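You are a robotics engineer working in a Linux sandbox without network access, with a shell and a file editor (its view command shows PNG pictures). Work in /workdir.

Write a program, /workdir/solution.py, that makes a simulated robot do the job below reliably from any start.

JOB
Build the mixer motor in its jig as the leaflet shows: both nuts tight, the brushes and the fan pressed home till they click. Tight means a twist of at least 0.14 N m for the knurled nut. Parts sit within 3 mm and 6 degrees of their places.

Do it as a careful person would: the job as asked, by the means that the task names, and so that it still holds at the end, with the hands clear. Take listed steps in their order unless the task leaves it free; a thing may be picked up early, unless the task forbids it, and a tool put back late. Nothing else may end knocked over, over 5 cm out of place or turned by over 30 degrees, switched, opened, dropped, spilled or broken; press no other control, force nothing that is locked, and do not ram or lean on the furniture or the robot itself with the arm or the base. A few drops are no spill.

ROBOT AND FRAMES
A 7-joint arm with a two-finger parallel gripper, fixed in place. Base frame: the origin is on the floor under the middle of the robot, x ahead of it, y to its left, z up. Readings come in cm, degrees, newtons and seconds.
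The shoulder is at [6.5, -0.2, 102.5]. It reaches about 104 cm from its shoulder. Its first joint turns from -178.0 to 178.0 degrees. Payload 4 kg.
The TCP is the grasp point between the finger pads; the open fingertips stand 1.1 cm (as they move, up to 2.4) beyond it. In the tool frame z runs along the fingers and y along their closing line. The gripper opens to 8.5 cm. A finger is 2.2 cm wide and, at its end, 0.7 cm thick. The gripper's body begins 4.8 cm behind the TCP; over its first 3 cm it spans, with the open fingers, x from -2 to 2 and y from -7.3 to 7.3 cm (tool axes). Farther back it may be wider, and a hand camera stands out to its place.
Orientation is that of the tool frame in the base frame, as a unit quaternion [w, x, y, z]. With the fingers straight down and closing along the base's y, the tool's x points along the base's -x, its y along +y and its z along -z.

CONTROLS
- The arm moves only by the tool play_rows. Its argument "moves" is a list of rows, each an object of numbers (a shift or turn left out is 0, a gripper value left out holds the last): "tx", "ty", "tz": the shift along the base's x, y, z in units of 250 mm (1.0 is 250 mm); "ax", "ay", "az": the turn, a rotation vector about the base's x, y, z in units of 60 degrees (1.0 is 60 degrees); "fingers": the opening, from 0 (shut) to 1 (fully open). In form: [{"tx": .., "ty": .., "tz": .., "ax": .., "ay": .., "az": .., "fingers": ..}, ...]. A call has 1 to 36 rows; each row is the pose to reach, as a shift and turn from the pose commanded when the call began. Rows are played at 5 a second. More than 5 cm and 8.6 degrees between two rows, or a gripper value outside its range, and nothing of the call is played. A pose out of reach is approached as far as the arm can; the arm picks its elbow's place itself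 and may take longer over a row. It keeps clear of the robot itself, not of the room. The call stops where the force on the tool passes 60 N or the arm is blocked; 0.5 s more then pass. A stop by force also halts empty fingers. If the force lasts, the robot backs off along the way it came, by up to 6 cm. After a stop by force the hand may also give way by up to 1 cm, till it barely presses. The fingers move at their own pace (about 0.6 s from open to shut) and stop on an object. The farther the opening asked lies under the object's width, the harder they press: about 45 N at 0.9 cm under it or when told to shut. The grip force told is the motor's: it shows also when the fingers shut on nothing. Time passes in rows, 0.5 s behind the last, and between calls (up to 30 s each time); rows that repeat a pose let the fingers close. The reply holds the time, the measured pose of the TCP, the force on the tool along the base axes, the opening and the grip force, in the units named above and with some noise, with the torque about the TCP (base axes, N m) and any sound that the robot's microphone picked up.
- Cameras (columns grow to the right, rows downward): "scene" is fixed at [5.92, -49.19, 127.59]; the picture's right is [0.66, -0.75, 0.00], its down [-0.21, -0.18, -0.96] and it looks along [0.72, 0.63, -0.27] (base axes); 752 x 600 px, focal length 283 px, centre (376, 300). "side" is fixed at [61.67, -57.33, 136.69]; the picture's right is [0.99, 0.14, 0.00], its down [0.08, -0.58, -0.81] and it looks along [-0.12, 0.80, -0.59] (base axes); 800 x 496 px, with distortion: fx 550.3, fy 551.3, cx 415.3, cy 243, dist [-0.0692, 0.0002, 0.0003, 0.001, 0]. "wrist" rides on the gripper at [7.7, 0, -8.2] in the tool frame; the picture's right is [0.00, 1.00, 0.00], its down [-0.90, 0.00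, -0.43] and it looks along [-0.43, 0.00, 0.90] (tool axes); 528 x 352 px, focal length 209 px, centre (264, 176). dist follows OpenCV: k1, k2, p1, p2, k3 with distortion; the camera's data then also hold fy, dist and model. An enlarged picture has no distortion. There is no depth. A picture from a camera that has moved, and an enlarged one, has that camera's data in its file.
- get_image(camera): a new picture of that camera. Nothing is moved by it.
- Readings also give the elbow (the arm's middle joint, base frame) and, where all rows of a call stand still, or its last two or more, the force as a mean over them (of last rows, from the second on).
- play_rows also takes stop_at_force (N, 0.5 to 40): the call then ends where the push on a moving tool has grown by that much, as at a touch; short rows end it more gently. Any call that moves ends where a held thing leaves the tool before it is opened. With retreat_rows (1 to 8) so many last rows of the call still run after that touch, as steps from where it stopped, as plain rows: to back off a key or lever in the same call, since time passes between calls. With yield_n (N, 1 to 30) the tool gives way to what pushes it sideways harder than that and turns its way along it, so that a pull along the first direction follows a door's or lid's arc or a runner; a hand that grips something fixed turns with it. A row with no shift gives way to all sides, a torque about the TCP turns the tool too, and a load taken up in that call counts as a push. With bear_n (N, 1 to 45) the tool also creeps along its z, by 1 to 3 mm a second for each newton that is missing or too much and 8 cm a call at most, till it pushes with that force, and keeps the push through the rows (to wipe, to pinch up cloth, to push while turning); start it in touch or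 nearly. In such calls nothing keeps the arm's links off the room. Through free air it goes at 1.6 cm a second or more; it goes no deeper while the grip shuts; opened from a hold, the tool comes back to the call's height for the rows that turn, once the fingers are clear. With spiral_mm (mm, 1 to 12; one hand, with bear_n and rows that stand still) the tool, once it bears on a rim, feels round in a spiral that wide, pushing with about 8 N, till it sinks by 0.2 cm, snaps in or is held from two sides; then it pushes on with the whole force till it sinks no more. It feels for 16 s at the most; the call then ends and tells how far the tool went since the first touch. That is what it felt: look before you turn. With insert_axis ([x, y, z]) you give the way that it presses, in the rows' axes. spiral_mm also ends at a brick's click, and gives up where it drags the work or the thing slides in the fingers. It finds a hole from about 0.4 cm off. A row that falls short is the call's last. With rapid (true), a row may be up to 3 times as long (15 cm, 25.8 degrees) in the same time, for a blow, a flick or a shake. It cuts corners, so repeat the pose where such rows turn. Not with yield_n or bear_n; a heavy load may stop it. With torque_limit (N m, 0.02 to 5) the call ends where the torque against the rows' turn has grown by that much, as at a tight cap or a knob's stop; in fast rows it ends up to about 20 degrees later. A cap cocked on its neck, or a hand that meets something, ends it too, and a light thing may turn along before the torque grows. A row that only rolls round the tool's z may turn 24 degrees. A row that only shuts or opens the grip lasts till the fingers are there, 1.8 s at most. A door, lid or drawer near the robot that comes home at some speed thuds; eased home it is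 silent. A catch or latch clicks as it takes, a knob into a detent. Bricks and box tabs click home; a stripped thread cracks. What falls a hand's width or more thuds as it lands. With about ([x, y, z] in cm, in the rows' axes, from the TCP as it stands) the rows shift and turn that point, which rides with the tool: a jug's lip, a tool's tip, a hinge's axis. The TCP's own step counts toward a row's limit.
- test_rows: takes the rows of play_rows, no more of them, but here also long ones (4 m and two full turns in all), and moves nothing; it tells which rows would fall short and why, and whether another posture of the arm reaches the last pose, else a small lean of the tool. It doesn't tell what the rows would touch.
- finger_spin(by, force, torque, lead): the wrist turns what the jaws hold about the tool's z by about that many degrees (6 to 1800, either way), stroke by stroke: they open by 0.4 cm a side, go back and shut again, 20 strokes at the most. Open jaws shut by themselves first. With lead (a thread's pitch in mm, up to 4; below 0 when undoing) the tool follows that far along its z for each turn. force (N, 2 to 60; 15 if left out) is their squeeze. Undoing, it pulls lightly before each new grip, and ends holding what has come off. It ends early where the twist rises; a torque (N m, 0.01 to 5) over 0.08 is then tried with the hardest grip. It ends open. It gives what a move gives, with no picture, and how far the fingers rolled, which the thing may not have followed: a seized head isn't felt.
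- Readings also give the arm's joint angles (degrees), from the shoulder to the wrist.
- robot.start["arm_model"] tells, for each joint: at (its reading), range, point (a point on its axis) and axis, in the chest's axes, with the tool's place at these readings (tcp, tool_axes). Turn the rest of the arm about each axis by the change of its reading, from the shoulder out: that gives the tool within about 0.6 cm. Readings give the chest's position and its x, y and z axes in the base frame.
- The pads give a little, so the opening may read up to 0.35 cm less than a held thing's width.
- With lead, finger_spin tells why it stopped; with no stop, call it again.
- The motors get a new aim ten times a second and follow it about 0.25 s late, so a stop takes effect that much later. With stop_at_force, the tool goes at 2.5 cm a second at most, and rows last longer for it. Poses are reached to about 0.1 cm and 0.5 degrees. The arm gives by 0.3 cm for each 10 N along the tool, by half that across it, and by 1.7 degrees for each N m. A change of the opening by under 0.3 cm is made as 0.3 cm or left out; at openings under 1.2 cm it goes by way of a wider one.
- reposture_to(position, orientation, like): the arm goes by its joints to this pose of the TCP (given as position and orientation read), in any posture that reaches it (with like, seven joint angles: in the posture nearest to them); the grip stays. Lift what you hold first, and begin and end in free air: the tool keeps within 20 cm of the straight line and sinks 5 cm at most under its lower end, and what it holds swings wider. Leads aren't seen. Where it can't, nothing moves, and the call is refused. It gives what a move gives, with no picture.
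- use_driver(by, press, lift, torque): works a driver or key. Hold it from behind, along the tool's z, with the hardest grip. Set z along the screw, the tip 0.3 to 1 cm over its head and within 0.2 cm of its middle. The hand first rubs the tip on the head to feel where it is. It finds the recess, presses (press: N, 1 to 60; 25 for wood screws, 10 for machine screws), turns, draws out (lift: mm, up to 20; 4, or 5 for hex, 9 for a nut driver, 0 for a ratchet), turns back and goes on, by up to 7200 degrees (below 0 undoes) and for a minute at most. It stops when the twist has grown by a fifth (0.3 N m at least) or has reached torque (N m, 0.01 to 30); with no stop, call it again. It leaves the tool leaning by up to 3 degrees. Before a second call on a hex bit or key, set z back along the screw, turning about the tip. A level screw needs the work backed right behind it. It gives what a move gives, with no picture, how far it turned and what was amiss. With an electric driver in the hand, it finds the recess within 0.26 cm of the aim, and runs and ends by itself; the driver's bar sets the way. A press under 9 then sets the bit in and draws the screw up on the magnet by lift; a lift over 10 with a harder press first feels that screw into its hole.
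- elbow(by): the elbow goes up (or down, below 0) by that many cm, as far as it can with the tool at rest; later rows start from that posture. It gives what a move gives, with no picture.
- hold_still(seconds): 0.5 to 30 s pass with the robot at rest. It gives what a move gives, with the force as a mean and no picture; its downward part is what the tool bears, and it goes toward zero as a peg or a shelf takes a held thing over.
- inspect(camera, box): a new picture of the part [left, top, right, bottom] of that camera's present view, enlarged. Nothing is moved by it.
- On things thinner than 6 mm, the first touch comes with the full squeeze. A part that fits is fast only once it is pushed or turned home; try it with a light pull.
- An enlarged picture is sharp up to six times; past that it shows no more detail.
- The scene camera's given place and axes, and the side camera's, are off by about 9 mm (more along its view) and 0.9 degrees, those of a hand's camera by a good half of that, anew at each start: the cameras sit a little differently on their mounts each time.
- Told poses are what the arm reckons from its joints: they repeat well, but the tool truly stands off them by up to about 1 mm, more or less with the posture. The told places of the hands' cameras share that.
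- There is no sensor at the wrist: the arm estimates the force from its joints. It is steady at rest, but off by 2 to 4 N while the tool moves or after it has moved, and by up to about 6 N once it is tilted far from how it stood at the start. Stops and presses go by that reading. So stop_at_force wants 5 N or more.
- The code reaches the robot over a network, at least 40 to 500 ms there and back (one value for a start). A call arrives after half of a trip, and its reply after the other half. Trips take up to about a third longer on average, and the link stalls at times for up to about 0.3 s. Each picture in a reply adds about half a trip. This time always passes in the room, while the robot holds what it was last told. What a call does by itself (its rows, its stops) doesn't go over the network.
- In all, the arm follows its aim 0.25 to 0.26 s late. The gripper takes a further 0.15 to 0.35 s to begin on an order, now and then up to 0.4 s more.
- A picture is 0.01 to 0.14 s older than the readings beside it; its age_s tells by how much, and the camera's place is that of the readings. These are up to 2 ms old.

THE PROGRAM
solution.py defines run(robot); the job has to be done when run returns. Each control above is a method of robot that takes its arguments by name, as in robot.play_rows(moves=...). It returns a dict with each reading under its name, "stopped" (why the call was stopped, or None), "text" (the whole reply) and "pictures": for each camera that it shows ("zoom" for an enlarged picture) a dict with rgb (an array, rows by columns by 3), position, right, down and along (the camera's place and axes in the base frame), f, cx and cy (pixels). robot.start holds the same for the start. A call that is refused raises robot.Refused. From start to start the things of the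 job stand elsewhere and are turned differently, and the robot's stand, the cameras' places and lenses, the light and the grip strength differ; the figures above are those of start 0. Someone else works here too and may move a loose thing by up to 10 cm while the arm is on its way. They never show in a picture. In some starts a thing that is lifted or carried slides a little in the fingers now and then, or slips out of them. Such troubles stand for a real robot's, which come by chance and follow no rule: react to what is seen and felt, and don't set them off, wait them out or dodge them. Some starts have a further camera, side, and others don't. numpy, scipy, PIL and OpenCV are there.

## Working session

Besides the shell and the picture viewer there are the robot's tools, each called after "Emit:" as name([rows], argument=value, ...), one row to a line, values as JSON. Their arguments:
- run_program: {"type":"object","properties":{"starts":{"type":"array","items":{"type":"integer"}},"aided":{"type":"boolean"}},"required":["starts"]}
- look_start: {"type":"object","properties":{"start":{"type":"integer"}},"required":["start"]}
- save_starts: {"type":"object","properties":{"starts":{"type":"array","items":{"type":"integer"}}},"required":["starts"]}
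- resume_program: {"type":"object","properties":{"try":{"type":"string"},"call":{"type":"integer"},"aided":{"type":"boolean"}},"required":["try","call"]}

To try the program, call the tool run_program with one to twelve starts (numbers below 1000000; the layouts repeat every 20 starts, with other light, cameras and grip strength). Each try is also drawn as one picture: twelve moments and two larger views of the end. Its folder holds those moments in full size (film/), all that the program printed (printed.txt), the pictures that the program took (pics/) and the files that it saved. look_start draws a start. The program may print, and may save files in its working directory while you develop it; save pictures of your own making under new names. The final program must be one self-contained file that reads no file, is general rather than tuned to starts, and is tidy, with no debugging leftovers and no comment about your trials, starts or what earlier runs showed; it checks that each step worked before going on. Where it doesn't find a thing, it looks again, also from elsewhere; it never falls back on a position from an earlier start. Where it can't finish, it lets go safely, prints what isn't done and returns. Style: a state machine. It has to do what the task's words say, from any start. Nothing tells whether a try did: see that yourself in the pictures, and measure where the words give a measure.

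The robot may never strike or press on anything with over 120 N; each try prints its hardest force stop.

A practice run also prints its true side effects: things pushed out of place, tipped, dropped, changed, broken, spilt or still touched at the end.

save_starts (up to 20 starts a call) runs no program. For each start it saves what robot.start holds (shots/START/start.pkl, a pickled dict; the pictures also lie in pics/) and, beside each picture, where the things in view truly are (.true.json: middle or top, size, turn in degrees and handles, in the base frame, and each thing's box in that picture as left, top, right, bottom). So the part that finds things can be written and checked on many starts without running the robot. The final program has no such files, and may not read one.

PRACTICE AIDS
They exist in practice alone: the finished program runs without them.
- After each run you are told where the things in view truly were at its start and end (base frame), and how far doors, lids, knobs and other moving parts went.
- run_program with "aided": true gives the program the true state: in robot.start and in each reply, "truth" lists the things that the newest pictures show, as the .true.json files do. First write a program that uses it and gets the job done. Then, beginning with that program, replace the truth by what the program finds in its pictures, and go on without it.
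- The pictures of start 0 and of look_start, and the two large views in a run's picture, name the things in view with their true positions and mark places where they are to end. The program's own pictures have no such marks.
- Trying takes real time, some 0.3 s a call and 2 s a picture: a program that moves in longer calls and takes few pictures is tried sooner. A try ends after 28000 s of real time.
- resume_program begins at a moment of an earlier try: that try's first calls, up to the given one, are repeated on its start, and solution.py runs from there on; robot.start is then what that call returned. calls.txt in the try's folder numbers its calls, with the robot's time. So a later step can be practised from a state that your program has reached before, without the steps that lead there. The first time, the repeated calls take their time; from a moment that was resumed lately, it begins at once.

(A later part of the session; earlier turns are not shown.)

```bash
cd /workdir && sed -n 922,1375p /tmp/final_check.py
```

```text
    return [tool for a, b in zip(best, best[1:]) for tool in eased(arm, a, b, pace)]


# ---------------------------------------------------------------- colours, measured against the table's blue

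def ramp(x, start, end):
    return np.clip((x - start) / (end - start), 0, 1)


def table_colour(pictures):
    """The mean colour of the bluest things in sight."""
    pixels = np.vstack([rgb[::4, ::4, :3].reshape(-1, 3) for rgb in pictures]).astype(np.float32) + 2
    pixels = pixels[pixels.sum(1) > np.percentile(pixels.sum(1), 25)]
    blueness = pixels[:, 2] / pixels[:, 0]
    return np.median(pixels[blueness > np.percentile(blueness, 85) * 0.9], axis=0)


HUES = {
    "table": lambda light, warm, green: ramp(warm, 0.32, 0.18) * ramp(light, -1.2, -0.8),
    "pale": lambda light, warm, green: ramp(warm, 0.2, 0.36) * ramp(warm, 0.85, 0.7) * ramp(light, -0.7, -0.3),
    "dark": lambda light, warm, green: ramp(light - np.clip(warm, 0, 0.4), -0.7, -1.1) * ramp(warm, 1.1, 0.8),
    "wood": lambda light, warm, green: (ramp(warm, 0.7, 0.85) * ramp(warm, 1.4, 1.2)
                                        * ramp(green, 0, 0.03) * ramp(light, -0.8, -0.5)),
    "brown": lambda light, warm, green: ramp(warm, 0.7, 0.85) * ramp(green, 0.04, 0.01) * ramp(green, -0.17, -0.11),
    "red": lambda light, warm, green: ramp(warm, 0.7, 1.0) * ramp(green, -0.1, -0.2),
    "copper": lambda light, warm, green: ramp(warm, 1.1, 1.3) * ramp(green, -0.17, -0.08),
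}


def hue_map(view, *hues):
    """How far each pixel has one of these hues, from 0 to 1."""
    rgb = cv2.GaussianBlur(view.rgb, (0, 0), 0.7).astype(np.float32) + 2
    r, g, b = np.moveaxis(np.log(rgb / view.eye.table), -1, 0)
    light, warm = (r + g + b) / 3, r - b
    table = np.abs(warm) < 0.15
    if table.mean() > 0.05:
        light = light - np.percentile(light[table], 60)
    return np.minimum(sum(HUES[hue](light, warm, g - (r + b) / 2) for hue in hues), 1).astype(np.float32)


def silhouette(view, solid, placed, grow=0.0):
    """The pixels that a solid covers, with a rim of `grow` cm."""
    local = carry(inv(view.camera) @ placed, solid.skin)
    local = local[local[:, 2] > 3]
    pixels = np.round(view.pixels(local)).astype(int)
    mask = np.zeros(view.rgb.shape[:2], np.uint8)
    inside = view.holds(pixels, -1)
    if not inside.any():
        return mask > 0
    mask[pixels[inside, 1], pixels[inside, 0]] = 1
    scale = view.f / local[inside, 2].min()
    bridge = 1.7 * solid.step * scale + 1
    mask = cv2.distanceTransform(1 - mask, cv2.DIST_L2, 3) <= bridge + grow * scale
    return binary_fill_holes(cv2.distanceTransform(mask.astype(np.uint8), cv2.DIST_L2, 3) > bridge)


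# ---------------------------------------------------------------- survey and calibration

def on_plane(view, pixels, height):
    camera = view.camera
    rays = np.c_[(pixels - view.centre) / view.f, np.ones(len(pixels))] @ camera[:3, :3].T
    return camera[:3, 3] + rays * (height - camera[2, 3]) / np.minimum(rays[:, 2:], -1e-3)


def table_height(views):
    """The height at which the views agree best on the marks of the blue table top."""
    marks = []
    for view in views:
        grey = np.log(view.smooth(1.5).sum(-1) + 10)
        table = cv2.blur(hue_map(view, "table"), (21, 21)) > 0.8
        detail = np.clip(grey - cv2.GaussianBlur(grey, (0, 0), 6), -0.1, 0.1)
        marks.append(np.where(table, detail, 0).astype(np.float32))
    pixels = np.stack(np.meshgrid(*(np.arange(4, size, 6) for size in views[0].size)), -1).reshape(-1, 2)
    heights = views[0].camera[2, 3] - np.arange(22, 65, 0.4)
    scores = np.zeros(len(heights))
    for i, view in enumerate(views):
        own = marks[i][pixels[:, 1], pixels[:, 0]]
        spots = pixels[own != 0]
        for other, mark in zip(views[i + 1:i + 4], marks[i + 1:i + 4]):
            if len(spots) > 50 and apart(other.tool, view.tool) > 5:
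                grid = np.stack([other.project(on_plane(view, spots, z)) for z in heights]).astype(np.float32)
                scores += cv2.remap(mark, grid[..., 0], grid[..., 1], cv2.INTER_LINEAR) @ own[own != 0]
    return float(heights[scores.argmax()])


def find_jig(views, table):
    """The best match to the jig among the patches of bare wood."""
    best = (None, 0.0)
    for view in views:
        wood = cv2.blur(hue_map(view, "wood"), (3, 3)) > 0.5
        for patch in cv2.findContours(wood.astype(np.uint8), cv2.RETR_EXTERNAL, cv2.CHAIN_APPROX_SIMPLE)[0]:
            outline = on_plane(view, patch[:, 0].astype(float), table + 1.5)[:, :2].astype(np.float32)
            (x, y), (length, width), angle = cv2.minAreaRect(outline)
            if length < width:
                length, width, angle = width, length, angle + 90
            if abs(length - 15.5) < 3 and abs(width - 10.5) < 3:
                found = search(SOLIDS["jig"], pose((x, y, table), turn(Z, angle)), [view], 1.8, 0.3, (-3, 0, 3), 1.8)
                best = max(best, found, key=lambda pair: pair[1])
    return best[0]


def calibrate(eye, views, jig):
    """Set the camera's mount so that all views agree on the jig. Returns the jig's pose and the misfit."""
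    solid = SOLIDS["jig"]
    marks = np.array([(a * 6.5, b * 4, 1.8) for a in (1, -1) for b in (1, -1)] + [(*at, 1.8) for at in FEET])
    seen = []
    for view in views:
        placed, _ = search(solid, jig, [view], 2.4, 0.3, (-2.5, 0, 2.5), 2.1)
        placed, share = refine(solid, placed, [view], (1, 1, 1, 1.5, 1.5, 2), 0.5)
        if share > 0.4:
            seen.append((view, view.project(carry(placed, marks))))
    if len(seen) < 5:
        return jig, math.inf
    sigma = np.array([0.6, 0.6, 0.9, 0.6, 0.6, 0.6, 3, 3, 3, 5])

    def unpack(x):
        return eye.told @ twist(x[:6]), nudged(jig, np.r_[x[6:9], 0, 0, x[9]])

    def misfits(x):
        mount, placed = unpack(x)
        local = [carry(inv(view.tool @ mount) @ placed, marks) for view, _ in seen]
        return np.concatenate([((view.pixels(p) - pixels) * p[:, 2:] / view.f).ravel()
                               for (view, pixels), p in zip(seen, local)])

    x = least_squares(lambda x: np.r_[misfits(x) / 0.08, x / sigma], np.zeros(10), loss="soft_l1").x
    eye.mount, placed = unpack(x)
    eye.doubt = 0.25
    return placed, float(np.median(np.abs(misfits(x))))


# ---------------------------------------------------------------- finding the things on the bench

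# How many there are of a kind, its hues, the attitudes in which it rests, and those in which it may lie
# after a fall; each attitude with the turn about the vertical after which it looks the same (0: any turn).
Kind = namedtuple("Kind", "count hues rests falls", defaults=([],))
UPRIGHT, LYING, INVERTED = np.eye(3), turn(Y, 90), turn(Y, 180)
KINDS = {
    "board": Kind(1, ("wood",), [(UPRIGHT, 360)]),
    "block": Kind(1, ("brown",), [(UPRIGHT, 90)]),
    "armature": Kind(1, ("dark", "copper", "pale", "wood"), [(LYING, 360)]),
    "field coil": Kind(1, ("dark", "copper", "pale"), [(UPRIGHT, 180)],
                       [(turn(X, 90) @ turn(Z, roll), 180) for roll in (0, 33, -33)]),
    "lower bracket": Kind(1, ("pale",), [(UPRIGHT, 180)], [(turn(X, 98.3), 360), (turn(Y, 92.4), 360)]),
    "upper bracket": Kind(1, ("pale",), [(UPRIGHT, 180)], [(turn(Y, 32.9), 360), (turn(X, 90), 360), (INVERTED, 180)]),
    "air baffle": Kind(1, ("pale",), [(UPRIGHT, 180)], [(INVERTED, 180)]),
    "fan": Kind(1, ("pale",), [(UPRIGHT, 30)], [(INVERTED, 30)]),
    "brush": Kind(2, ("red",), [(UPRIGHT, 360)], [(turn(Y, -90), 90)]),
    "bearing": Kind(2, ("pale", "dark"), [(UPRIGHT, 0)]),
    "nut": Kind(2, ("pale",), [(UPRIGHT, 0)], [(INVERTED, 0), (LYING, 360), (turn(Y, 64), 360)]),
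    "sleeve": Kind(2, ("dark",), [(UPRIGHT, 0), (LYING, 180)]),
}
ROUND = ("bearing", "armature", "sleeve", "nut")
PIVOTS = {"brush": (-0.85, 0, 0.7), "armature": (0, 0, 7.3)}      # the middle of what shows best, if not of the whole


def at_rest(solid, rotation, point):
    """The pose in which a solid, turned so, has its middle over the point and its foot at the point's height."""
    lowest = (solid.skin @ rotation[2]).min() - solid.cell / 2
    return pose(np.r_[point[:2] - rotation[:2] @ solid.middle, point[2] - lowest], rotation)


def ups(kind, attitudes, near):
    """A thing's own directions that may point up in these attitudes; of a round thing, those nearest to `near`."""
    alike = range(0, 360, KINDS[kind].rests[0][1] or 360)
    return [turn(Z, yaw) @ attitude[2] for attitude, _ in attitudes
            for yaw in ([heading(near) - heading(attitude[2])] if kind in ROUND else alike)]


def either_end(kind, placed):
    """The pose and, for a thing whose ends are alike, its reverse; but neither with its top downward."""
    if kind not in ("sleeve", "field coil"):
        return [placed]
    return [one for one in (placed, placed @ shift(z=SOLIDS[kind].high[2]) @ spin(X, 180)) if one[2, 2] > -0.15]


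def likely_turns(kind, placed):
    """The pose, and those that a thing of this kind is easily mistaken in."""
    yaws = {"brush": range(0, 360, 30), "armature": (0, 180), "board": (0, 180), "fan": (0, 10, 20)}.get(kind, (0,))
    return [nudged(placed, (0, 0, 0, 0, 0, yaw), PIVOTS.get(kind, (0, 0, 0))) for yaw in yaws]


def other_rests(bench, kind, placed):
    """All the poses in which a thing of this kind could rest where this one is."""
    solid, poses = SOLIDS[kind], []
    pivot = PIVOTS.get(kind, solid.middle)
    point = carry(placed, pivot)
    for attitude, period in KINDS[kind].rests + KINDS[kind].falls:
        for yaw in np.arange(0, period or 1, 15 if kind == "sleeve" else np.clip(90 / solid.size, 10, 30)):
            flat = at_rest(solid, turn(Z, yaw) @ attitude, np.r_[point[:2], bench.support(point, kind)])
            poses.append(pose((point - carry(flat, pivot)) * (1, 1, 0)) @ flat)
    return poses


def likelihood(bench, kind, placed, views, screens):
    """How far a fit is to be trusted: less where it is mostly hidden, sunk into its support or inside another thing."""
    solid, skin = SOLIDS[kind], carry(placed, SOLIDS[kind].skin)
    shown, whole = (sum(len(view.visible(solid, placed, others)) for view in views) for others in (screens, ()))
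    sunk = bench.support(carry(placed, solid.middle), kind) - skin[:, 2].min()
    inside = max((other.covers(carry(inv(at), skin)).mean() for other, at in screens), default=0)
    return min(1.0, 1.5 * shown / max(whole, 1)) * (0.75 if sunk > 0.8 else 1) * (1 - 0.7 * ramp(inside, 0.3, 0.45))


class Chart:
    """What some views show of the bench, laid out on a grid."""

    def __init__(self, bench, views, centre, reach, cell=0.4):
        self.bench, self.views, self.cell = bench, views, cell
        across = np.arange(-reach, reach + cell / 2, cell)
        grid = np.meshgrid(centre[0] + across, centre[1] + across, [bench.height], indexing="ij")
        self.points = np.stack(grid, -1)[:, :, 0]
        self.open = [np.ones(view.rgb.shape[:2], np.float32) for view in views]
        self.ground = [hue_map(view, "table", "wood") for view in views]

    def blank(self, thing):
        """Count the pixels of a known thing as telling nothing about others."""
        for view, pixels in zip(self.views, self.open):
            pixels[silhouette(view, thing.solid, thing.pose, 0.15)] = 0

    def keep_to(self, outline):
        """Count the pixels beyond the table's edge as telling nothing."""
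        for view, pixels in zip(self.views, self.open):
            grid = np.stack(np.meshgrid(np.arange(2, view.size[0], 4), np.arange(2, view.size[1], 4)), -1)
            points = on_plane(view, grid.reshape(-1, 2), self.bench.height)
            inside = inset(outline, points).reshape(grid.shape[:2]) > 0.4
            pixels *= cv2.resize(inside.astype(np.float32), tuple(view.size), interpolation=cv2.INTER_NEAREST)

    def gather(self, maps, points):
        """The mean of the views' maps at these points, and how many views show each."""
        total, count = np.zeros(points.shape[:2], np.float32), np.zeros(points.shape[:2], np.float32)
        for view, values, pixels in zip(self.views, maps, self.open):
            frame = inv(view.camera).astype(np.float32)
            grid = view.pixels(points.astype(np.float32) @ frame[:3, :3].T + frame[:3, 3]).astype(np.float32)
            total += cv2.remap(values * pixels, grid, None, cv2.INTER_LINEAR)
            count += cv2.remap(pixels, grid, None, cv2.INTER_LINEAR)
        return total / np.maximum(count, 0.3), count

    def hue(self, *hues):
        return self.gather([hue_map(view, *hues) for view in self.views], self.points)

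    def bareness(self, thing):
        """How much of bare table or wood the views show where this thing would be; where they show nothing, some."""
        value, count = self.gather(self.ground, (thing.skin + thing.centre)[None] / 2)
        return float(np.where(count > 0.5, value, 0.6).mean())

    def changes(self, earlier, kind):
        """Poses at which something of this kind's size stands out, where the earlier chart had bare table or wood."""
        solid, layers = SOLIDS[kind], []
        floor = np.dstack([self.points[..., :2], self.bench.support(self.points)])
        for height in (0.8, 2.0, 3.5):
            (now, count), (then, known) = (chart.gather(chart.ground, floor + height * Z) for chart in (self, earlier))
            change = (np.where(known > 0.5, then, 0.6) - now) * np.minimum(count / 1.5, 1)
            layers.append(cv2.GaussianBlur(change, (0, 0), min(solid.size, 5) / 4 / self.cell))
        change = np.max(layers, 0)
        peaks = (change > 0.2) & (change == maximum_filter(change, 2 * int(solid.size / self.cell) + 3))
        return [pose(point - PIVOTS.get(kind, solid.middle)) for point in floor[peaks][np.argsort(-change[peaks])[:4]]]

    def stencil(self, kind, rotation):
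        """The top of a thing and a rim round it, in cells: for each, its height (or -1)."""
        solid = SOLIDS[kind]
        skin = solid.skin[solid.skin[:, 0] < 0] if kind == "brush" else solid.skin
        points = carry(at_rest(solid, rotation, np.zeros(3)), skin)
        points = points[points[:, 2] < 8]
        half = int(np.abs(points[:, :2]).max() / self.cell) + 5
        cells = np.round(points[:, :2] / self.cell).astype(int) + half
        top = np.full((2 * half + 1,) * 2, -1, np.float32)
        np.maximum.at(top, tuple(cells.T), points[:, 2])
        top = cv2.morphologyEx(top, cv2.MORPH_CLOSE, np.ones((3, 3) if solid.step > 0.2 else (1, 1)))
        away, nearest = distance_transform_edt(top < 0, return_indices=True)
        return top, np.where((away > 1.1) & (away < 3.1), top[tuple(nearest)], -1)

    def proposals(self, kind, attitudes, most):
        """Poses at which the kind's hues fill its outline and stop at its rim, the likeliest first."""
        solid, maps = SOLIDS[kind], [hue_map(view, *KINDS[kind].hues) for view in self.views]
        floor = self.points.copy()
        if solid.size < 4:
            floor[..., 2] = self.bench.support(self.points, kind)
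        layers, found, allowed = {}, [], inset(self.bench.outline, self.points) > 0
        for rest, period in attitudes:
            best, turns = np.full(allowed.shape, -1.0), np.zeros(allowed.shape)
            for yaw in np.arange(0, period or 1, np.clip(50 / solid.size, 4, 30)):
                means = []
                for heights in self.stencil(kind, turn(Z, yaw) @ rest):
                    levels, total, weight = np.round(heights / 0.8), 0, 0
                    for level in np.unique(levels[heights >= 0]):
                        if level not in layers:
                            value, count = self.gather(maps, floor + 0.8 * level * Z)
                            seen = np.minimum(count / 1.5, 1)
                            layers[level] = np.dstack([value * seen, seen])
                        kernel = ((levels == level) & (heights >= 0)).astype(np.float32) / (heights >= 0).sum()
                        sums = cv2.filter2D(layers[level], -1, kernel, borderType=cv2.BORDER_CONSTANT)
                        total, weight = total + sums[..., 0], weight + sums[..., 1]
                    means.append(total / np.maximum(weight, 0.6))
                score = np.where(allowed, means[0] - 0.7 * means[1], -1)
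                turns[score > best] = yaw
                best = np.maximum(best, score)
            peaks = np.argwhere((best > 0.12) & (best == maximum_filter(best, 2 * int(solid.size / 2 / self.cell) + 3)))
            found += [(best[i, j], at_rest(solid, turn(Z, turns[i, j]) @ rest, floor[i, j]), period) for i, j in peaks]
        return sorted(found, key=lambda f: -f[0])[:most]

    def confirm(self, kind, guesses, turning, *ignored):
        """Fit guesses at one spot to the edges in the views that show it best. Returns a pose and how well it fits."""
        solid = SOLIDS[kind]
        middle = carry(guesses[0], solid.middle)
        points = carry(guesses[0], solid.skin[::max(1, len(solid.skin) // 60)])
        views = sorted(self.views, key=lambda view: (between(view.camera[:3, 3] - middle, Z) / 90
                                                     - view.holds(view.project(points)).mean()))[:4]
        screens = self.bench.screens(middle, *ignored)
        grain, step = max(0.2, solid.size / 45), np.clip(25 / solid.size, 2, 10)
        yaws = (-step, 0, step) if turning else (0,)
        tried = [search(solid, guess, views, 5 * grain, grain, yaws, 2 * grain, screens) for guess in guesses]
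        placed, score = max(tried, key=lambda pair: pair[1])
        return placed, score * likelihood(self.bench, kind, placed, views, screens)


def inset(outline, points):
    """How far points lie inside a convex outline."""
    sides = np.roll(outline, -1, 0) - outline
    normals = sides[:, ::-1] * (-1, 1) / np.linalg.norm(sides, axis=1, keepdims=True)
    normals *= np.sign(((outline.mean(0) - outline) * normals).sum(1))[:, None]
    depth = np.full(points.shape[:-1], np.inf)
    for corner, normal in zip(outline, normals):
        depth = np.minimum(depth, (points[..., :2] - corner) @ normal)
    return depth


def table_outline(chart):
    blue, count = chart.hue("table")
    cells = cv2.morphologyEx(((blue > 0.8) & (count > 0.9)).astype(np.uint8), cv2.MORPH_OPEN, np.ones((7, 7)))
    return cv2.convexHull(np.vstack([chart.bench.outline, chart.points[cells > 0][:, :2]]).astype(np.float32))[:, 0]


def find_leaflet(chart, viewer):
    """The leaflet stands on its long edge and faces the viewer: table before its foot, paper behind."""
    (blue, count), (paper, _) = chart.hue("table"), chart.hue("pale")
    seen = np.minimum(count, 1)
    ahead = chart.points - viewer
    cells = np.arange(-round(26 / chart.cell), round(26 / chart.cell) + 1) * chart.cell
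    offsets = np.stack(np.meshgrid(cells, cells, [0.0], indexing="ij"), -1)[:, :, 0]
    best = (0.0, None)
    for yaw in range(0, 360, 3):
        x, y, _ = np.moveaxis(offsets @ turn(Z, yaw), -1, 0)
        sheet = (np.abs(x) < 21) & (y > 0) & (y < 3)
        around = (np.abs(x) < 25) & (np.abs(y) < 3) & ~sheet
        score = sum(cv2.filter2D(hue * seen, -1, (zone / zone.sum()).astype(np.float32), borderType=cv2.BORDER_CONSTANT)
                    for hue, zone in ((paper - blue, sheet), (blue - paper, around)))
        score[ahead @ turn(Z, yaw)[:, 1] < 0.5 * np.hypot(ahead[..., 0], ahead[..., 1])] = 0
        if score.max() > best[0]:
            best = (score.max(), pose(chart.points.reshape(-1, 3)[score.argmax()], turn(Z, yaw) @ turn(X, 62.5)))
    return [Thing("leaflet", best[1])] if best[0] > 1.05 else []


def overlaps(thing, other):
    """Whether two things would have to fill the same space."""
    small, big = sorted((thing, other), key=lambda one: one.solid.size)
    if big.kind not in ("jig", "board") and np.linalg.norm(thing.centre - other.centre) < 0.6 * small.solid.size + 0.3:
        return True
    return big.solid.covers(carry(inv(big.pose), small.skin)).mean() > 0.35


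def census(chart, wanted, earlier):
    """Find the wanted kinds (a list, with repeats) and put them on the bench.

    With an `earlier` chart they are also sought as they lie after a fall, and most of all where it was bare then.
    """
    bench, wanted = chart.bench, list(wanted)
    chart.keep_to(bench.outline)
    for thing in bench.things:
        if thing.kind not in ("jig", "board"):
            chart.blank(thing)
    small = [kind for kind in KINDS if KINDS[kind].count == 2]
    for kinds in [[kind] for kind in KINDS if kind not in small] + [small]:
        found = []
        for kind in set(kinds) & set(wanted):
            groups = [KINDS[kind].rests] + [[attitude] for attitude in KINDS[kind].falls if earlier]
            spots = [(hue, likely_turns(kind, guess), period > 0) for group in groups
                     for hue, guess, period in chart.proposals(kind, group, 30 if kind in small else 4)]
            if earlier:
                spots += [(0.2, other_rests(bench, kind, guess), False) for guess in chart.changes(earlier, kind)]
            for hue, guesses, turning in spots:
                placed, edge = chart.confirm(kind, guesses, turning)
                thing = Thing(kind, placed)
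                change = max(0.0, earlier.bareness(thing) - chart.bareness(thing)) if earlier else 0.0
                refuted = sum(other.kind == kind and overlaps(thing, other) for other in bench.mirages)
                found.append((edge + 0.3 * hue + 0.4 * change - 0.2 * refuted, thing))
        found.sort(key=lambda pair: -pair[0])
        for score, thing in found:
            if score > 0.36 and thing.kind in wanted and not any(overlaps(thing, other) for other in bench.things):
                wanted.remove(thing.kind)
                bench.things.append(thing)
                if thing.kind != "board":
                    chart.blank(thing)


def still_there(chart, thing):
    placed, score = chart.confirm(thing.kind, likely_turns(thing.kind, thing.pose), False, thing)
    return score > 0.22 and np.linalg.norm(carry(placed, thing.solid.middle) - thing.centre) < 1.0


def settled(bench, kind, placed):
    """The nearest pose in which the thing rests on its support alone, and by how many cm it differs."""
    solid, options = SOLIDS[kind], []
    middle = carry(placed, solid.middle)
    foot = np.r_[middle[:2], bench.support(middle, kind)]
    for up in ups(kind, KINDS[kind].rests + KINDS[kind].falls, placed[2, :3]):
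        flat = at_rest(solid, swing(placed[:3, :3] @ up, Z) @ placed[:3, :3], foot)
        options.append((flat, farthest(solid, flat, placed)))
    return min(options, key=lambda pair: pair[1])


def rests_well(kind, rotation):
    return any(between(up, rotation[2, :3]) < 2 for up in ups(kind, KINDS[kind].rests, rotation[2, :3]))


def fit_closely(bench, thing, views):
    """Fit a loose thing to close views. Returns its pose, the share of its contour found, and if it rests well."""
    kind, solid, screens = thing.kind, thing.solid, bench.screens(thing.centre, thing)
    rough = max(0.14, solid.size / 40)

    def best_of(guesses, keep, best=(None, -1.0)):
        reach, floor = max(1.15, 6 * rough), bench.height - 0.25
        tried = [search(solid, guess, views, reach, rough, (0,), 5 * rough, screens, floor) for guess in guesses]
        for guess, _ in sorted(tried, key=lambda pair: -pair[1])[:keep]:
            placed, share = refine(solid, guess, views, (0.4, 0.4, 0.4, 6, 6, 5), 0.3, screens)
            share *= likelihood(bench, kind, placed, views, screens)
            best = max(best, (placed, share), key=lambda pair: pair[1])
        return best

    def doubtful(placed, share):
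        skin = carry(placed, solid.skin)
        return share < 0.4 or settled(bench, kind, placed)[1] > 0.3 or (bench.support(skin) - skin[:, 2]).max() > 0.3

    best = best_of(likely_turns(kind, thing.pose), 2)
    if doubtful(*best) or kind in ("nut", "sleeve", "brush"):
        best = best_of(other_rests(bench, kind, thing.pose), 3, best)
    tilts = [turn(Z, yaw) @ X * size for size in (0.5, 1) for yaw in range(0, 360, 45)]
    for turns in (tilts, lattice(1, 1, 1) * 0.35, lattice(1, 1, 1) * 0.2):
        if doubtful(*best) and (turns is tilts or best[1] > 0.22):
            guesses = [nudged(best[0], np.r_[0, 0, 0, one * min(24, 110 / solid.size)], solid.middle) for one in turns]
            best = best_of(guesses, 4, best)
    placed, share = max(either_end(kind, best[0]), key=lambda one: one[:3, 2] @ thing.pose[:3, 2]), best[1]
    flat, off = settled(bench, kind, placed)
    if off < 0.45:
        flat, flat_share = refine(solid, flat, views, (0.3, 0.3, 0.003, 0.02, 0.02, 3), 0.2, screens)
        if off < 0.3 or flat_share > share - 0.06:
            return flat, flat_share * likelihood(bench, kind, flat, views, screens), rests_well(kind, flat)
    return placed, share, False


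# ---------------------------------------------------------------- the steps, and grasps that suit them

# A grip pinches a line that runs along the part's z, from z0 to z1. `yaws` are the headings of the
# hand camera in the part's frame and `pitches` the fingers' angles to that line (None: any). The pads
# keep above `floor` (None: the grip only serves to shift the part), and come on `slack` wider than the
# part. An `endwise` grip closes along the part's z.
```

```bash
cd /workdir && cat dev/final.py; cat mk.sh
```

```text
# build the clean solution.py
import ast,glob,sys,builtins
src=''.join(open(f).read() for f in sorted(glob.glob('/workdir/src/*.py')))
drop=set()
for n in ast.walk(ast.parse(src)):
    if isinstance(n,ast.Expr) and isinstance(n.value,ast.Call) and getattr(n.value.func,'id','')=='note': drop|=set(range(n.lineno,n.end_lineno+1))
out=''.join(l for i,l in enumerate(src.splitlines(True),1) if i not in drop)
tree=ast.parse(out)
loads={n.id for n in ast.walk(tree) if isinstance(n,ast.Name) and isinstance(n.ctx,ast.Load)}|{n.attr for n in ast.walk(tree) if isinstance(n,ast.Attribute) and isinstance(n.ctx,ast.Load)}|{n.value for n in ast.walk(tree) if isinstance(n,ast.Constant) and isinstance(n.value,str)}
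for f in ast.walk(tree):
    if isinstance(f,(ast.FunctionDef,ast.ClassDef)) and f.name not in loads and not f.name.startswith('__') and f.name!='run': print('unused def',f.name)
    if isinstance(f,ast.FunctionDef):
        L={n.id for n in ast.walk(f) if isinstance(n,ast.Name) and isinstance(n.ctx,ast.Load)}
        S={n.id for n in ast.walk(f) if isinstance(n,ast.Name) and isinstance(n.ctx,ast.Store)}|{a.arg for a in f.args.args}
        if S-L-{'_','self'}: print('unused in',f.name,S-L-{'_','self'})
    if isinstance(f,ast.Attribute) and isinstance(f.ctx,ast.Store) and f.attr not in loads: print('unused attr',f.attr)
for n in tree.body:
    for t in ast.walk(n) if isinstance(n,ast.Assign) else ():
        if isinstance(t,ast.Name) and isinstance(t.ctx,ast.Store) and t.id not in loads and t.id!='_': print('unused global',t.id)
open(sys.argv[1] if len(sys.argv)>1 else '/workdir/solution.py','w').write(out)
print(len(out.splitlines()),'lines; longest',max(map(len,out.splitlines())),'; over 120:',sum(len(l)>120 for l in out.splitlines()))
#!/bin/bash
# mk.sh [resume.pkl] [stop tuple] [from state] [hook file]
cd /workdir
{ cat src/*.py; echo "RESUME = '$1'; STOP = ${2:-None}; FROM_STATE = '$3'"; cat dev/harness.py; [ -n "$4" ] && cat $4; } > solution.py
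python -m py_compile solution.py
```

```bash
cd /workdir && rm -rf /tmp/src_v076 && cp -r src /tmp/src_v076 && python dev/final.py && grep -n "note(\|traceback\|pickle\|open(" solution.py; python -c "import solution; print('ok')"; cp solution.py /tmp/solution_v076.py
```

```text
unused in keep_to {'pixels'}
2577 lines; longest 120 ; over 120: 0
ok
```

Emit:
run_program(starts=[400,401,402,403,404,405,406,407,408,409])

```text
start 400: the program ran to its end; ended at 1594 s after 733 calls; force stops 0; side effects: none; picture: runs/076_start400/film.png
truly, at the start (base frame, cm): lower bracket middle [65.4, 28.6, 80.3], turned -40.0 degrees; sealed bearing middle [48.6, 6.5, 73.7], turned -92.0 degrees; mixer armature middle [45.2, 65.8, 73.8], turned 61.0 degrees; field coil middle [53.5, 39.3, 75.6], turned -100.0 degrees; upper bracket middle [41.6, 28.5, 73.7], turned -44.0 degrees; sealed bearing middle [48.4, 0.5, 73.7], turned -92.0 degrees; spacer sleeve middle [65.8, 19.4, 74.1], turned -167.0 degrees; spacer sleeve middle [57.8, 27.0, 74.1], turned -179.0 degrees; knurled nut middle [77.9, -7.8, 72.8], turned -47.0 degrees; carbon brush middle [65.5, 6.1, 72.7], turned -93.0 degrees; knurled nut middle [48.3, -12.8, 72.8], turned 24.0 degrees; carbon brush middle [62.4, -4.5, 72.7], turned -75.0 degrees; cooling fan middle [57.1, -10.6, 72.8], turned 50.0 degrees; parts board middle [44.9, 0.6, 73.0], turned -92.0 degrees
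truly, at the end (base frame, cm): lower bracket middle [49.8, 25.0, 81.3], turned -91.0 degrees; mixer armature middle [49.8, 25.0, 82.6], turned 78.0 degrees; air baffle middle [49.8, 25.0, 77.5], turned 89.0 degrees; field coil middle [49.8, 25.1, 80.9], turned -91.0 degrees; upper bracket middle [49.8, 25.0, 86.9], turned -90.0 degrees; spacer sleeve middle [49.7, 21.1, 85.5], turned -127.0 degrees; spacer sleeve middle [49.8, 28.9, 85.5], turned -147.0 degrees; knurled nut middle [49.8, 21.1, 89.0], turned -6.0 degrees; carbon brush middle [46.5, 25.0, 86.0], turned -90.0 degrees; knurled nut middle [49.8, 28.9, 89.0], turned 81.0 degrees; carbon brush middle [53.1, 25.0, 86.0], turned 90.0 degrees; cooling fan middle [49.8, 25.0, 90.9], turned 120.0 degrees; parts board middle [44.9, 0.6, 73.0], turned -92.0 degrees

start 401: the program ran to its end; ended at 1673 s after 744 calls; force stops 0; side effects: none; picture: runs/076_start401/film.png
truly, at the start (base frame, cm): lower bracket middle [32.9, 61.8, 80.3], turned -40.0 degrees; sealed bearing middle [47.8, 29.2, 73.7], turned -48.0 degrees; mixer armature middle [5.2, 72.6, 73.8], turned 47.0 degrees; air baffle middle [2.7, 63.8, 72.8], turned -28.0 degrees; field coil middle [17.5, 49.1, 75.6], turned 8.0 degrees; upper bracket middle [43.2, 55.0, 73.7], turned -58.0 degrees; sealed bearing middle [51.8, 24.7, 73.7], turned -48.0 degrees; spacer sleeve middle [33.0, 31.9, 74.1], turned 58.0 degrees; spacer sleeve middle [59.8, 8.8, 74.1], turned 172.0 degrees; knurled nut middle [51.1, 33.7, 72.8], turned 4.0 degrees; carbon brush middle [60.2, 29.2, 72.7], turned -71.0 degrees; knurled nut middle [60.8, 36.2, 72.8], turned 57.0 degrees; carbon brush middle [68.8, 29.4, 72.7], turned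 -70.0 degrees; cooling fan middle [53.3, 47.0, 72.8], turned 13.0 degrees; parts board middle [49.2, 22.4, 73.0], turned -48.0 degrees
truly, at the end (base frame, cm): lower bracket middle [35.2, 42.3, 81.3], turned -46.0 degrees; sealed bearing middle [35.2, 42.3, 75.1], turned -38.0 degrees; mixer armature middle [35.2, 42.3, 82.6], turned -135.0 degrees; air baffle middle [35.2, 42.3, 77.5], turned -46.0 degrees; field coil middle [35.2, 42.3, 80.9], turned 134.0 degrees; upper bracket middle [35.2, 42.3, 86.9], turned -45.0 degrees; sealed bearing middle [35.2, 42.3, 88.8], turned -2.0 degrees; spacer sleeve middle [32.4, 45.1, 85.5], turned 144.0 degrees; spacer sleeve middle [37.9, 39.5, 85.5], turned -92.0 degrees; knurled nut middle [32.5, 45.1, 89.0], turned 53.0 degrees; carbon brush middle [32.8, 40.0, 86.0], turned -45.0 degrees; knurled nut middle [37.9, 39.5, 89.0], turned 106.0 degrees; carbon brush middle [37.5, 44.6, 86.0], turned 135.0 degrees; cooling fan middle [35.2, 42.3, 90.9], turned 45.0 degrees; parts board middle [49.2, 22.4, 73.0], turned -48.0 degrees

start 402: the program ran to its end; ended at 1584 s after 688 calls; force stops 0; side effects: none; picture: runs/076_start402/film.png
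truly, at the start (base frame, cm): lower bracket middle [8.2, 80.3, 80.3], turned -126.0 degrees; sealed bearing middle [44.1, 33.1, 73.7], turned -34.0 degrees; mixer armature middle [30.6, 62.4, 73.8], turned -123.0 degrees; air baffle middle [2.5, 67.0, 72.8], turned -34.0 degrees; field coil middle [19.9, 60.4, 75.6], turned 147.0 degrees; upper bracket middle [48.3, 54.6, 73.7], turned -106.0 degrees; sealed bearing middle [49.1, 29.8, 73.7], turned -34.0 degrees; spacer sleeve middle [47.8, 26.2, 74.9], turned 175.0 degrees; spacer sleeve middle [26.1, 40.5, 72.6], turned -44.0 degrees; knurled nut middle [39.6, 50.5, 72.8], turned -28.0 degrees; carbon brush middle [51.3, 40.3, 72.7], turned -22.0 degrees; knurled nut middle [21.4, 44.7, 72.8], turned 73.0 degrees; carbon brush middle [58.5, 34.2, 72.7], turned -47.0 degrees; cooling fan middle [66.4, 33.2, 72.8], turned 58.0 degrees; parts board middle [47.1, 26.9, 73.0], turned -34.0 degrees
truly, at the end (base frame, cm): lower bracket middle [31.7, 45.8, 81.3], turned 134.0 degrees; mixer armature middle [31.7, 45.8, 82.6], turned 136.0 degrees; air baffle middle [31.7, 45.9, 77.5], turned -45.0 degrees; field coil middle [31.6, 45.9, 80.9], turned 135.0 degrees; upper bracket middle [31.7, 45.9, 86.9], turned -45.0 degrees; sealed bearing middle [31.7, 45.8, 88.9], turned 7.0 degrees; spacer sleeve middle [29.0, 48.6, 85.5], turned -128.0 degrees; spacer sleeve middle [34.4, 43.0, 85.5], turned -101.0 degrees; knurled nut middle [34.4, 43.0, 89.0], turned -21.0 degrees; carbon brush middle [34.0, 48.2, 86.0], turned 135.0 degrees; knurled nut middle [28.9, 48.6, 89.0], turned 69.0 degrees; carbon brush middle [29.4, 43.6, 86.0], turned -45.0 degrees; cooling fan middle [31.7, 45.8, 90.9], turned 135.0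 degrees; parts board middle [47.1, 26.9, 73.0], turned -34.0 degrees

start 403: the program ran to its end; ended at 1918 s after 1234 calls; force stops 0; side effects: none; picture: runs/076_start403/film.png
truly, at the start (base frame, cm): lower bracket middle [20.1, 60.5, 80.3], turned -160.0 degrees; sealed bearing middle [46.5, 38.8, 73.7], turned -45.0 degrees; mixer armature middle [37.5, 59.9, 73.8], turned 75.0 degrees; air baffle middle [5.9, 68.6, 72.8], turned -45.0 degrees; field coil middle [43.4, 67.3, 75.6], turned 142.0 degrees; upper bracket middle [42.4, 52.0, 73.7], turned -149.0 degrees; sealed bearing middle [50.8, 34.5, 73.7], turned -45.0 degrees; spacer sleeve middle [19.5, 50.3, 74.1], turned -149.0 degrees; spacer sleeve middle [33.4, 36.5, 74.1], turned -144.0 degrees; knurled nut middle [24.2, 49.5, 72.8], turned -159.0 degrees; carbon brush middle [59.4, 37.2, 72.7], turned -50.0 degrees; knurled nut middle [62.6, 46.0, 72.8], turned -173.0 degrees; carbon brush middle [66.2, 43.6, 72.7], turned -30.0 degrees; cooling fan middle [56.3, 18.0, 72.8], turned -105.0 degrees; drilled block middle [18.2, 74.8, 73.2], turned -45.0 degrees
truly, at the end (base frame, cm): 
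Not done: lower bearing, air baffle, field coil, armature, sleeve, sleeve, upper bracket, upper bearing, nut, nut, brush, brush, fan. Stopped because the lower bearing does not go in.

start 404: the program ran to its end; ended at 2076 s after 978 calls; force stops 0; side effects: none; picture: runs/076_start404/film.png
truly, at the start (base frame, cm): lower bracket middle [28.5, 55.6, 80.3], turned 73.0 degrees; sealed bearing middle [42.8, 29.3, 73.7], turned -45.0 degrees; mixer armature middle [8.2, 73.8, 73.8], turned -37.0 degrees; air baffle middle [5.1, 54.9, 72.8], turned -149.0 degrees; field coil middle [16.2, 48.4, 75.6], turned -57.0 degrees; upper bracket middle [27.6, 34.1, 73.7], turned -135.0 degrees; sealed bearing middle [47.0, 25.0, 73.7], turned -45.0 degrees; spacer sleeve middle [39.2, 32.2, 73.2], turned -118.0 degrees; spacer sleeve middle [37.9, 16.3, 74.1], turned -92.0 degrees; knurled nut middle [61.0, 29.4, 72.8], turned 90.0 degrees; carbon brush middle [55.7, 40.1, 72.7], turned -42.0 degrees; knurled nut middle [55.5, 33.0, 72.8], turned 134.0 degrees; carbon brush middle [58.5, 36.5, 72.7], turned -52.0 degrees; cooling fan middle [46.1, 43.4, 72.8], turned -175.0 degrees; drilled block middle [14.7, 64.2, 73.2], turned -45.0 degrees; parts board middle [44.5, 22.6, 73.0], turned -45.0 degrees
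truly, at the end (base frame, cm): lower bracket middle [31.6, 38.8, 81.3], turned 135.0 degrees; sealed bearing middle [31.6, 38.8, 75.1], turned -8.0 degrees; mixer armature middle [31.7, 38.7, 82.6], turned 33.0 degrees; air baffle middle [31.7, 38.8, 77.5], turned -45.0 degrees; field coil middle [31.7, 38.7, 80.9], turned -45.0 degrees; upper bracket middle [31.7, 38.7, 86.9], turned -45.0 degrees; sealed bearing middle [31.7, 38.7, 88.9], turned -31.0 degrees; spacer sleeve middle [28.9, 41.5, 85.5], turned -120.0 degrees; spacer sleeve middle [34.4, 36.0, 85.5], turned -14.0 degrees; knurled nut middle [34.4, 36.0, 89.0], turned 144.0 degrees; carbon brush middle [29.3, 36.4, 86.0], turned -45.0 degrees; knurled nut middle [28.9, 41.5, 89.0], turned -174.0 degrees; carbon brush middle [34.0, 41.0, 86.0], turned 135.0 degrees; cooling fan middle [31.7, 38.7, 90.9], turned -135.0 degrees; parts board middle [44.5, 22.6, 73.0], turned -45.0 degrees

start 405: the program ran to its end; ended at 2201 s after 1200 calls; force stops 0; side effects: none; picture: runs/076_start405/film.png
truly, at the start (base frame, cm): lower bracket middle [41.2, 60.5, 80.3], turned 128.0 degrees; sealed bearing middle [50.1, 28.8, 73.7], turned -54.0 degrees; mixer armature middle [25.2, 64.6, 73.8], turned -149.0 degrees; air baffle middle [30.4, 52.4, 72.8], turned 67.0 degrees; field coil middle [22.7, 40.9, 75.6], turned 92.0 degrees; upper bracket middle [58.4, 34.6, 73.7], turned -72.0 degrees; sealed bearing middle [53.6, 23.9, 73.7], turned -54.0 degrees; spacer sleeve middle [69.1, 35.5, 74.1], turned -17.0 degrees; spacer sleeve middle [59.3, 6.3, 74.1], turned 33.0 degrees; knurled nut middle [59.9, 11.6, 72.8], turned -49.0 degrees; carbon brush middle [69.3, 30.8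, 72.7], turned -53.0 degrees; knurled nut middle [60.5, 44.1, 72.8], turned 42.0 degrees; carbon brush middle [70.2, 20.6, 72.7], turned -33.0 degrees; cooling fan middle [43.0, 47.6, 72.8], turned -117.0 degrees; parts board middle [50.8, 21.9, 73.0], turned -54.0 degrees
truly, at the end (base frame, cm): lower bracket middle [38.7, 38.8, 81.3], turned 135.0 degrees; sealed bearing middle [38.8, 38.9, 75.4], turned -45.0 degrees; mixer armature middle [29.4, 53.0, 73.8], turned 84.0 degrees; air baffle middle [38.7, 38.9, 77.5], turned 135.0 degrees; field coil middle [38.7, 38.9, 80.9], turned 135.0 degrees; upper bracket middle [58.4, 34.6, 73.7], turned -72.0 degrees; sealed bearing middle [53.6, 23.9, 73.7], turned -54.0 degrees; spacer sleeve middle [69.1, 35.5, 74.1], turned -17.0 degrees; spacer sleeve middle [59.3, 6.3, 74.1], turned 33.0 degrees; knurled nut middle [59.9, 11.6, 72.8], turned -49.0 degrees; carbon brush middle [69.3, 30.8, 72.7], turned -53.0 degrees; knurled nut middle [60.5, 44.1, 72.8], turned 42.0 degrees; carbon brush middle [70.2, 20.6, 72.7], turned -33.0 degrees; cooling fan middle [43.0, 47.6, 72.8], turned -117.0 degrees; drilled block middle [18.4, 60.9, 73.2], turned -16.0 degrees
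Not done: armature, sleeve, sleeve, upper bracket, upper bearing, nut, nut, brush, brush, fan. Stopped because the armature had to be put back.

start 406: the program ran to its end; ended at 2466 s after 1103 calls; force stops 0; side effects: none; picture: runs/076_start406/film.png
truly, at the start (base frame, cm): lower bracket middle [51.7, 51.0, 80.3], turned 38.0 degrees; sealed bearing middle [50.7, 26.3, 73.7], turned -45.0 degrees; mixer armature middle [28.2, 43.4, 73.9], turned 109.0 degrees; air baffle middle [25.2, 52.2, 72.8], turned -85.0 degrees; field coil middle [43.9, 59.5, 75.6], turned -121.0 degrees; upper bracket middle [60.9, 38.2, 73.7], turned 24.0 degrees; sealed bearing middle [55.0, 22.1, 73.7], turned -45.0 degrees; spacer sleeve middle [68.4, 22.0, 74.1], turned 166.0 degrees; spacer sleeve middle [52.7, 43.0, 74.1], turned -78.0 degrees; knurled nut middle [33.2, 31.5, 72.8], turned 120.0 degrees; carbon brush middle [60.0, 25.7, 72.7], turned -17.0 degrees; knurled nut middle [46.7, 23.8, 73.6], turned 60.0 degrees; carbon brush middle [72.1, 27.7, 72.7], turned -17.0 degrees; cooling fan middle [75.5, 24.0, 72.8], turned 123.0 degrees; parts board middle [52.5, 19.6, 73.0], turned -45.0 degrees
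truly, at the end (base frame, cm): lower bracket middle [38.8, 38.7, 81.3], turned -46.0 degrees; sealed bearing middle [38.8, 38.7, 75.1], turned -60.0 degrees; mixer armature middle [38.8, 38.7, 82.6], turned -135.0 degrees; air baffle middle [38.8, 38.7, 77.5], turned -46.0 degrees; field coil middle [38.8, 38.7, 80.9], turned 134.0 degrees; upper bracket middle [38.8, 38.8, 86.9], turned 134.0 degrees; sealed bearing middle [38.8, 38.7, 88.9], turned 7.0 degrees; spacer sleeve middle [36.1, 41.5, 85.5], turned -110.0 degrees; spacer sleeve middle [41.5, 35.9, 85.5], turned -137.0 degrees; knurled nut middle [41.5, 36.0, 89.0], turned -161.0 degrees; carbon brush middle [41.2, 41.1, 86.0], turned 134.0 degrees; knurled nut middle [36.0, 41.5, 89.0], turned 110.0 degrees; carbon brush middle [36.5, 36.5, 86.0], turned 135.0 degrees; cooling fan middle [38.8, 38.7, 90.9], turned -165.0 degrees; parts board middle [52.4, 19.6, 73.0], turned -45.0 degrees

start 407: the program ran to its end; ended at 1683 s after 719 calls; force stops 0; side effects: none; picture: runs/076_start407/film.png
truly, at the start (base frame, cm): lower bracket middle [4.7, 64.6, 80.3], turned -94.0 degrees; sealed bearing middle [47.7, 32.3, 73.7], turned -55.0 degrees; mixer armature middle [20.5, 44.4, 74.0], turned 89.0 degrees; air baffle middle [21.8, 37.9, 72.8], turned -51.0 degrees; field coil middle [33.0, 61.1, 75.6], turned -35.0 degrees; upper bracket middle [44.0, 51.4, 73.7], turned 61.0 degrees; sealed bearing middle [51.2, 27.4, 73.7], turned -55.0 degrees; spacer sleeve middle [41.5, 62.5, 74.1], turned -147.0 degrees; spacer sleeve middle [27.5, 53.6, 74.1], turned 175.0 degrees; knurled nut middle [66.8, 29.7, 72.8], turned -134.0 degrees; carbon brush middle [61.9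, 38.6, 72.7], turned -67.0 degrees; knurled nut middle [54.0, 50.0, 72.8], turned 119.0 degrees; carbon brush middle [63.0, 19.9, 72.7], turned -54.0 degrees; cooling fan middle [40.5, 29.1, 73.9], turned -82.0 degrees; parts board middle [48.3, 25.4, 73.0], turned -55.0 degrees
truly, at the end (base frame, cm): lower bracket middle [35.2, 42.3, 81.3], turned 134.0 degrees; sealed bearing middle [35.2, 42.3, 75.1], turned -33.0 degrees; mixer armature middle [35.2, 42.3, 82.6], turned -150.0 degrees; air baffle middle [35.2, 42.3, 77.5], turned -46.0 degrees; field coil middle [35.2, 42.3, 80.9], turned -46.0 degrees; upper bracket middle [35.3, 42.3, 86.9], turned 134.0 degrees; sealed bearing middle [35.2, 42.3, 88.8], turned -41.0 degrees; spacer sleeve middle [32.6, 45.1, 85.5], turned -103.0 degrees; spacer sleeve middle [38.0, 39.5, 85.5], turned -150.0 degrees; knurled nut middle [32.5, 45.1, 89.0], turned -81.0 degrees; carbon brush middle [37.6, 44.6, 86.0], turned 134.0 degrees; knurled nut middle [37.9, 39.5, 89.0], turned 123.0 degrees; carbon brush middle [32.9, 40.0, 86.0], turned -46.0 degrees; cooling fan middle [35.2, 42.3, 90.9], turned -15.0 degrees; parts board middle [48.3, 25.4, 73.0], turned -55.0 degrees

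start 408: the program ran to its end; ended at 1528 s after 639 calls; force stops 0; side effects: none; picture: runs/076_start408/film.png
truly, at the start (base frame, cm): lower bracket middle [67.3, 32.7, 80.3], turned 66.0 degrees; sealed bearing middle [54.2, 25.2, 73.7], turned -42.0 degrees; mixer armature middle [31.3, 41.8, 73.8], turned 136.0 degrees; air baffle middle [23.4, 46.7, 72.8], turned 72.0 degrees; field coil middle [38.5, 57.3, 75.6], turned -97.0 degrees; upper bracket middle [58.9, 45.0, 73.7], turned 142.0 degrees; sealed bearing middle [58.6, 21.2, 73.7], turned -42.0 degrees; spacer sleeve middle [64.7, 5.1, 74.1], turned 125.0 degrees; spacer sleeve middle [33.1, 29.8, 74.1], turned 123.0 degrees; knurled nut middle [51.4, 39.6, 72.8], turned -162.0 degrees; carbon brush middle [67.1, 23.1, 72.7], turned -45.0 degrees; knurled nut middle [39.3, 24.4, 72.8], turned -134.0 degrees; carbon brush middle [73.3, 28.0, 72.7], turned -22.0 degrees; cooling fan middle [76.2, 22.5, 72.8], turned -168.0 degrees; parts board middle [56.3, 18.6, 73.0], turned -42.0 degrees
truly, at the end (base frame, cm): lower bracket middle [42.3, 35.2, 81.3], turned 136.0 degrees; sealed bearing middle [42.3, 35.2, 75.1], turned -8.0 degrees; mixer armature middle [42.3, 35.2, 82.6], turned 45.0 degrees; air baffle middle [42.3, 35.2, 77.5], turned -44.0 degrees; field coil middle [42.3, 35.2, 80.9], turned 136.0 degrees; upper bracket middle [42.3, 35.2, 86.9], turned 136.0 degrees; sealed bearing middle [42.3, 35.2, 88.9], turned -19.0 degrees; spacer sleeve middle [45.0, 32.5, 85.5], turned 106.0 degrees; spacer sleeve middle [39.5, 37.9, 85.5], turned 32.0 degrees; knurled nut middle [39.5, 37.9, 89.0], turned -120.0 degrees; carbon brush middle [40.0, 32.8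, 86.0], turned -44.0 degrees; knurled nut middle [45.1, 32.5, 89.0], turned 165.0 degrees; carbon brush middle [44.6, 37.5, 86.0], turned 136.0 degrees; cooling fan middle [42.3, 35.2, 90.9], turned -105.0 degrees; parts board middle [56.3, 18.6, 73.0], turned -42.0 degrees

start 409: the program ran to its end; ended at 1780 s after 815 calls; force stops 0; side effects: none; picture: runs/076_start409/film.png
truly, at the start (base frame, cm): lower bracket middle [39.7, 67.7, 80.3], turned 36.0 degrees; sealed bearing middle [57.1, 35.2, 73.7], turned -45.0 degrees; mixer armature middle [42.8, 78.6, 73.8], turned -137.0 degrees; air baffle middle [14.6, 68.1, 72.8], turned -74.0 degrees; field coil middle [50.4, 58.1, 75.6], turned -127.0 degrees; upper bracket middle [65.4, 39.9, 73.7], turned 37.0 degrees; sealed bearing middle [61.4, 31.0, 73.7], turned -45.0 degrees; spacer sleeve middle [55.1, 51.1, 74.1], turned -122.0 degrees; spacer sleeve middle [38.6, 41.2, 74.1], turned 107.0 degrees; knurled nut middle [68.0, 20.3, 72.8], turned 55.0 degrees; carbon brush middle [70.5, 33.8, 72.7], turned -45.0 degrees; knurled nut middle [41.0, 37.9, 72.8], turned 68.0 degrees; carbon brush middle [74.1, 30.2, 72.7], turned -45.0 degrees; cooling fan middle [70.4, 29.7, 73.6], turned -109.0 degrees; parts board middle [58.9, 28.5, 73.0], turned -45.0 degrees
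truly, at the end (base frame, cm): lower bracket middle [45.8, 45.8, 81.3], turned -46.0 degrees; sealed bearing middle [45.8, 45.8, 75.1], turned -34.0 degrees; mixer armature middle [45.8, 45.8, 82.7], turned 169.0 degrees; air baffle middle [45.8, 45.9, 77.5], turned -46.0 degrees; field coil middle [45.9, 45.8, 80.9], turned -46.0 degrees; upper bracket middle [45.8, 45.9, 86.9], turned 134.0 degrees; sealed bearing middle [45.8, 45.9, 88.9], turned 1.0 degrees; spacer sleeve middle [43.1, 48.6, 85.5], turned -170.0 degrees; spacer sleeve middle [48.5, 43.0, 85.5], turned 7.0 degrees; knurled nut middle [43.1, 48.6, 89.0], turned 177.0 degrees; carbon brush middle [48.1, 48.2, 86.0], turned 134.0 degrees; knurled nut middle [48.5, 43.0, 89.0], turned 42.0 degrees; carbon brush middle [43.4, 43.6, 86.0], turned -46.0 degrees; cooling fan middle [45.8, 45.9, 90.9], turned -44.0 degrees; parts board middle [58.9, 28.5, 73.0], turned -45.0 degrees
```

```bash
cd /workdir; ls runs/076_start403 runs/076_start403/pics | head -30; ls runs/076_start403/pics | wc -l; sed -n 95,175p runs/076_start403/calls.txt | cut -c1-260
```

```text
runs/076_start403:
calls.txt
film
film.png
pics
printed.txt
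solution.py

runs/076_start403/pics:
000_scene.json
000_scene.png
000_side.json
000_side.png
000_wrist.json
000_wrist.png
033_zoom.json
033_zoom.png
035_zoom.json
035_zoom.png
037_zoom.json
037_zoom.png
040_zoom.json
040_zoom.png
042_zoom.json
042_zoom.png
044_zoom.json
044_zoom.png
047_zoom.json
047_zoom.png
049_zoom.json
820
95 152.1 s inspect
96 157.2 s play_rows
97 157.3 s inspect
98 160.1 s play_rows
99 160.1 s inspect
100 176.4 s play_rows
101 176.5 s inspect
102 185.9 s play_rows
103 188.7 s play_rows
104 188.8 s inspect
105 190.5 s play_rows
106 190.6 s inspect
107 192.7 s play_rows
108 192.7 s inspect
109 194.5 s play_rows
110 194.6 s inspect
111 196.4 s play_rows
112 196.4 s inspect
113 198.4 s play_rows
114 198.5 s inspect
115 200.3 s play_rows
116 200.3 s inspect
117 202.1 s play_rows
118 202.2 s inspect
119 204.0 s play_rows
120 204.1 s inspect
121 205.9 s play_rows
122 205.9 s inspect
123 207.9 s play_rows
124 207.9 s inspect
125 209.7 s play_rows
126 209.8 s inspect
127 211.6 s play_rows
128 211.6 s inspect
129 213.4 s play_rows
130 213.5 s inspect
131 215.3 s play_rows
132 215.3 s inspect
133 217.1 s play_rows
134 217.2 s inspect
135 219.0 s play_rows
136 219.0 s inspect
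137 220.6 s play_rows
138 220.7 s inspect
139 222.6 s play_rows
140 222.7 s inspect
141 225.2 s play_rows
142 225.3 s inspect
143 227.1 s play_rows
144 227.1 s inspect
145 229.1 s play_rows
146 229.1 s inspect
147 230.9 s play_rows
148 231.0 s inspect
149 232.8 s play_rows
150 232.8 s inspect
151 234.8 s play_rows
152 234.8 s inspect
153 236.8 s play_rows
154 236.8 s inspect
155 239.4 s play_rows
156 239.4 s inspect
157 241.2 s play_rows
158 241.3 s inspect
159 278.2 s play_rows
160 278.3 s inspect
161 282.8 s play_rows
162 282.8 s inspect
163 287.0 s play_rows
164 287.1 s inspect
165 290.3 s play_rows
166 291.1 s play_rows
167 291.9 s play_rows
168 292.6 s play_rows
169 293.8 s play_rows
170 293.8 s inspect
171 295.7 s play_rows
172 295.8 s inspect
173 301.2 s play_rows
174 301.2 s inspect
175 301.4 s inspect
```

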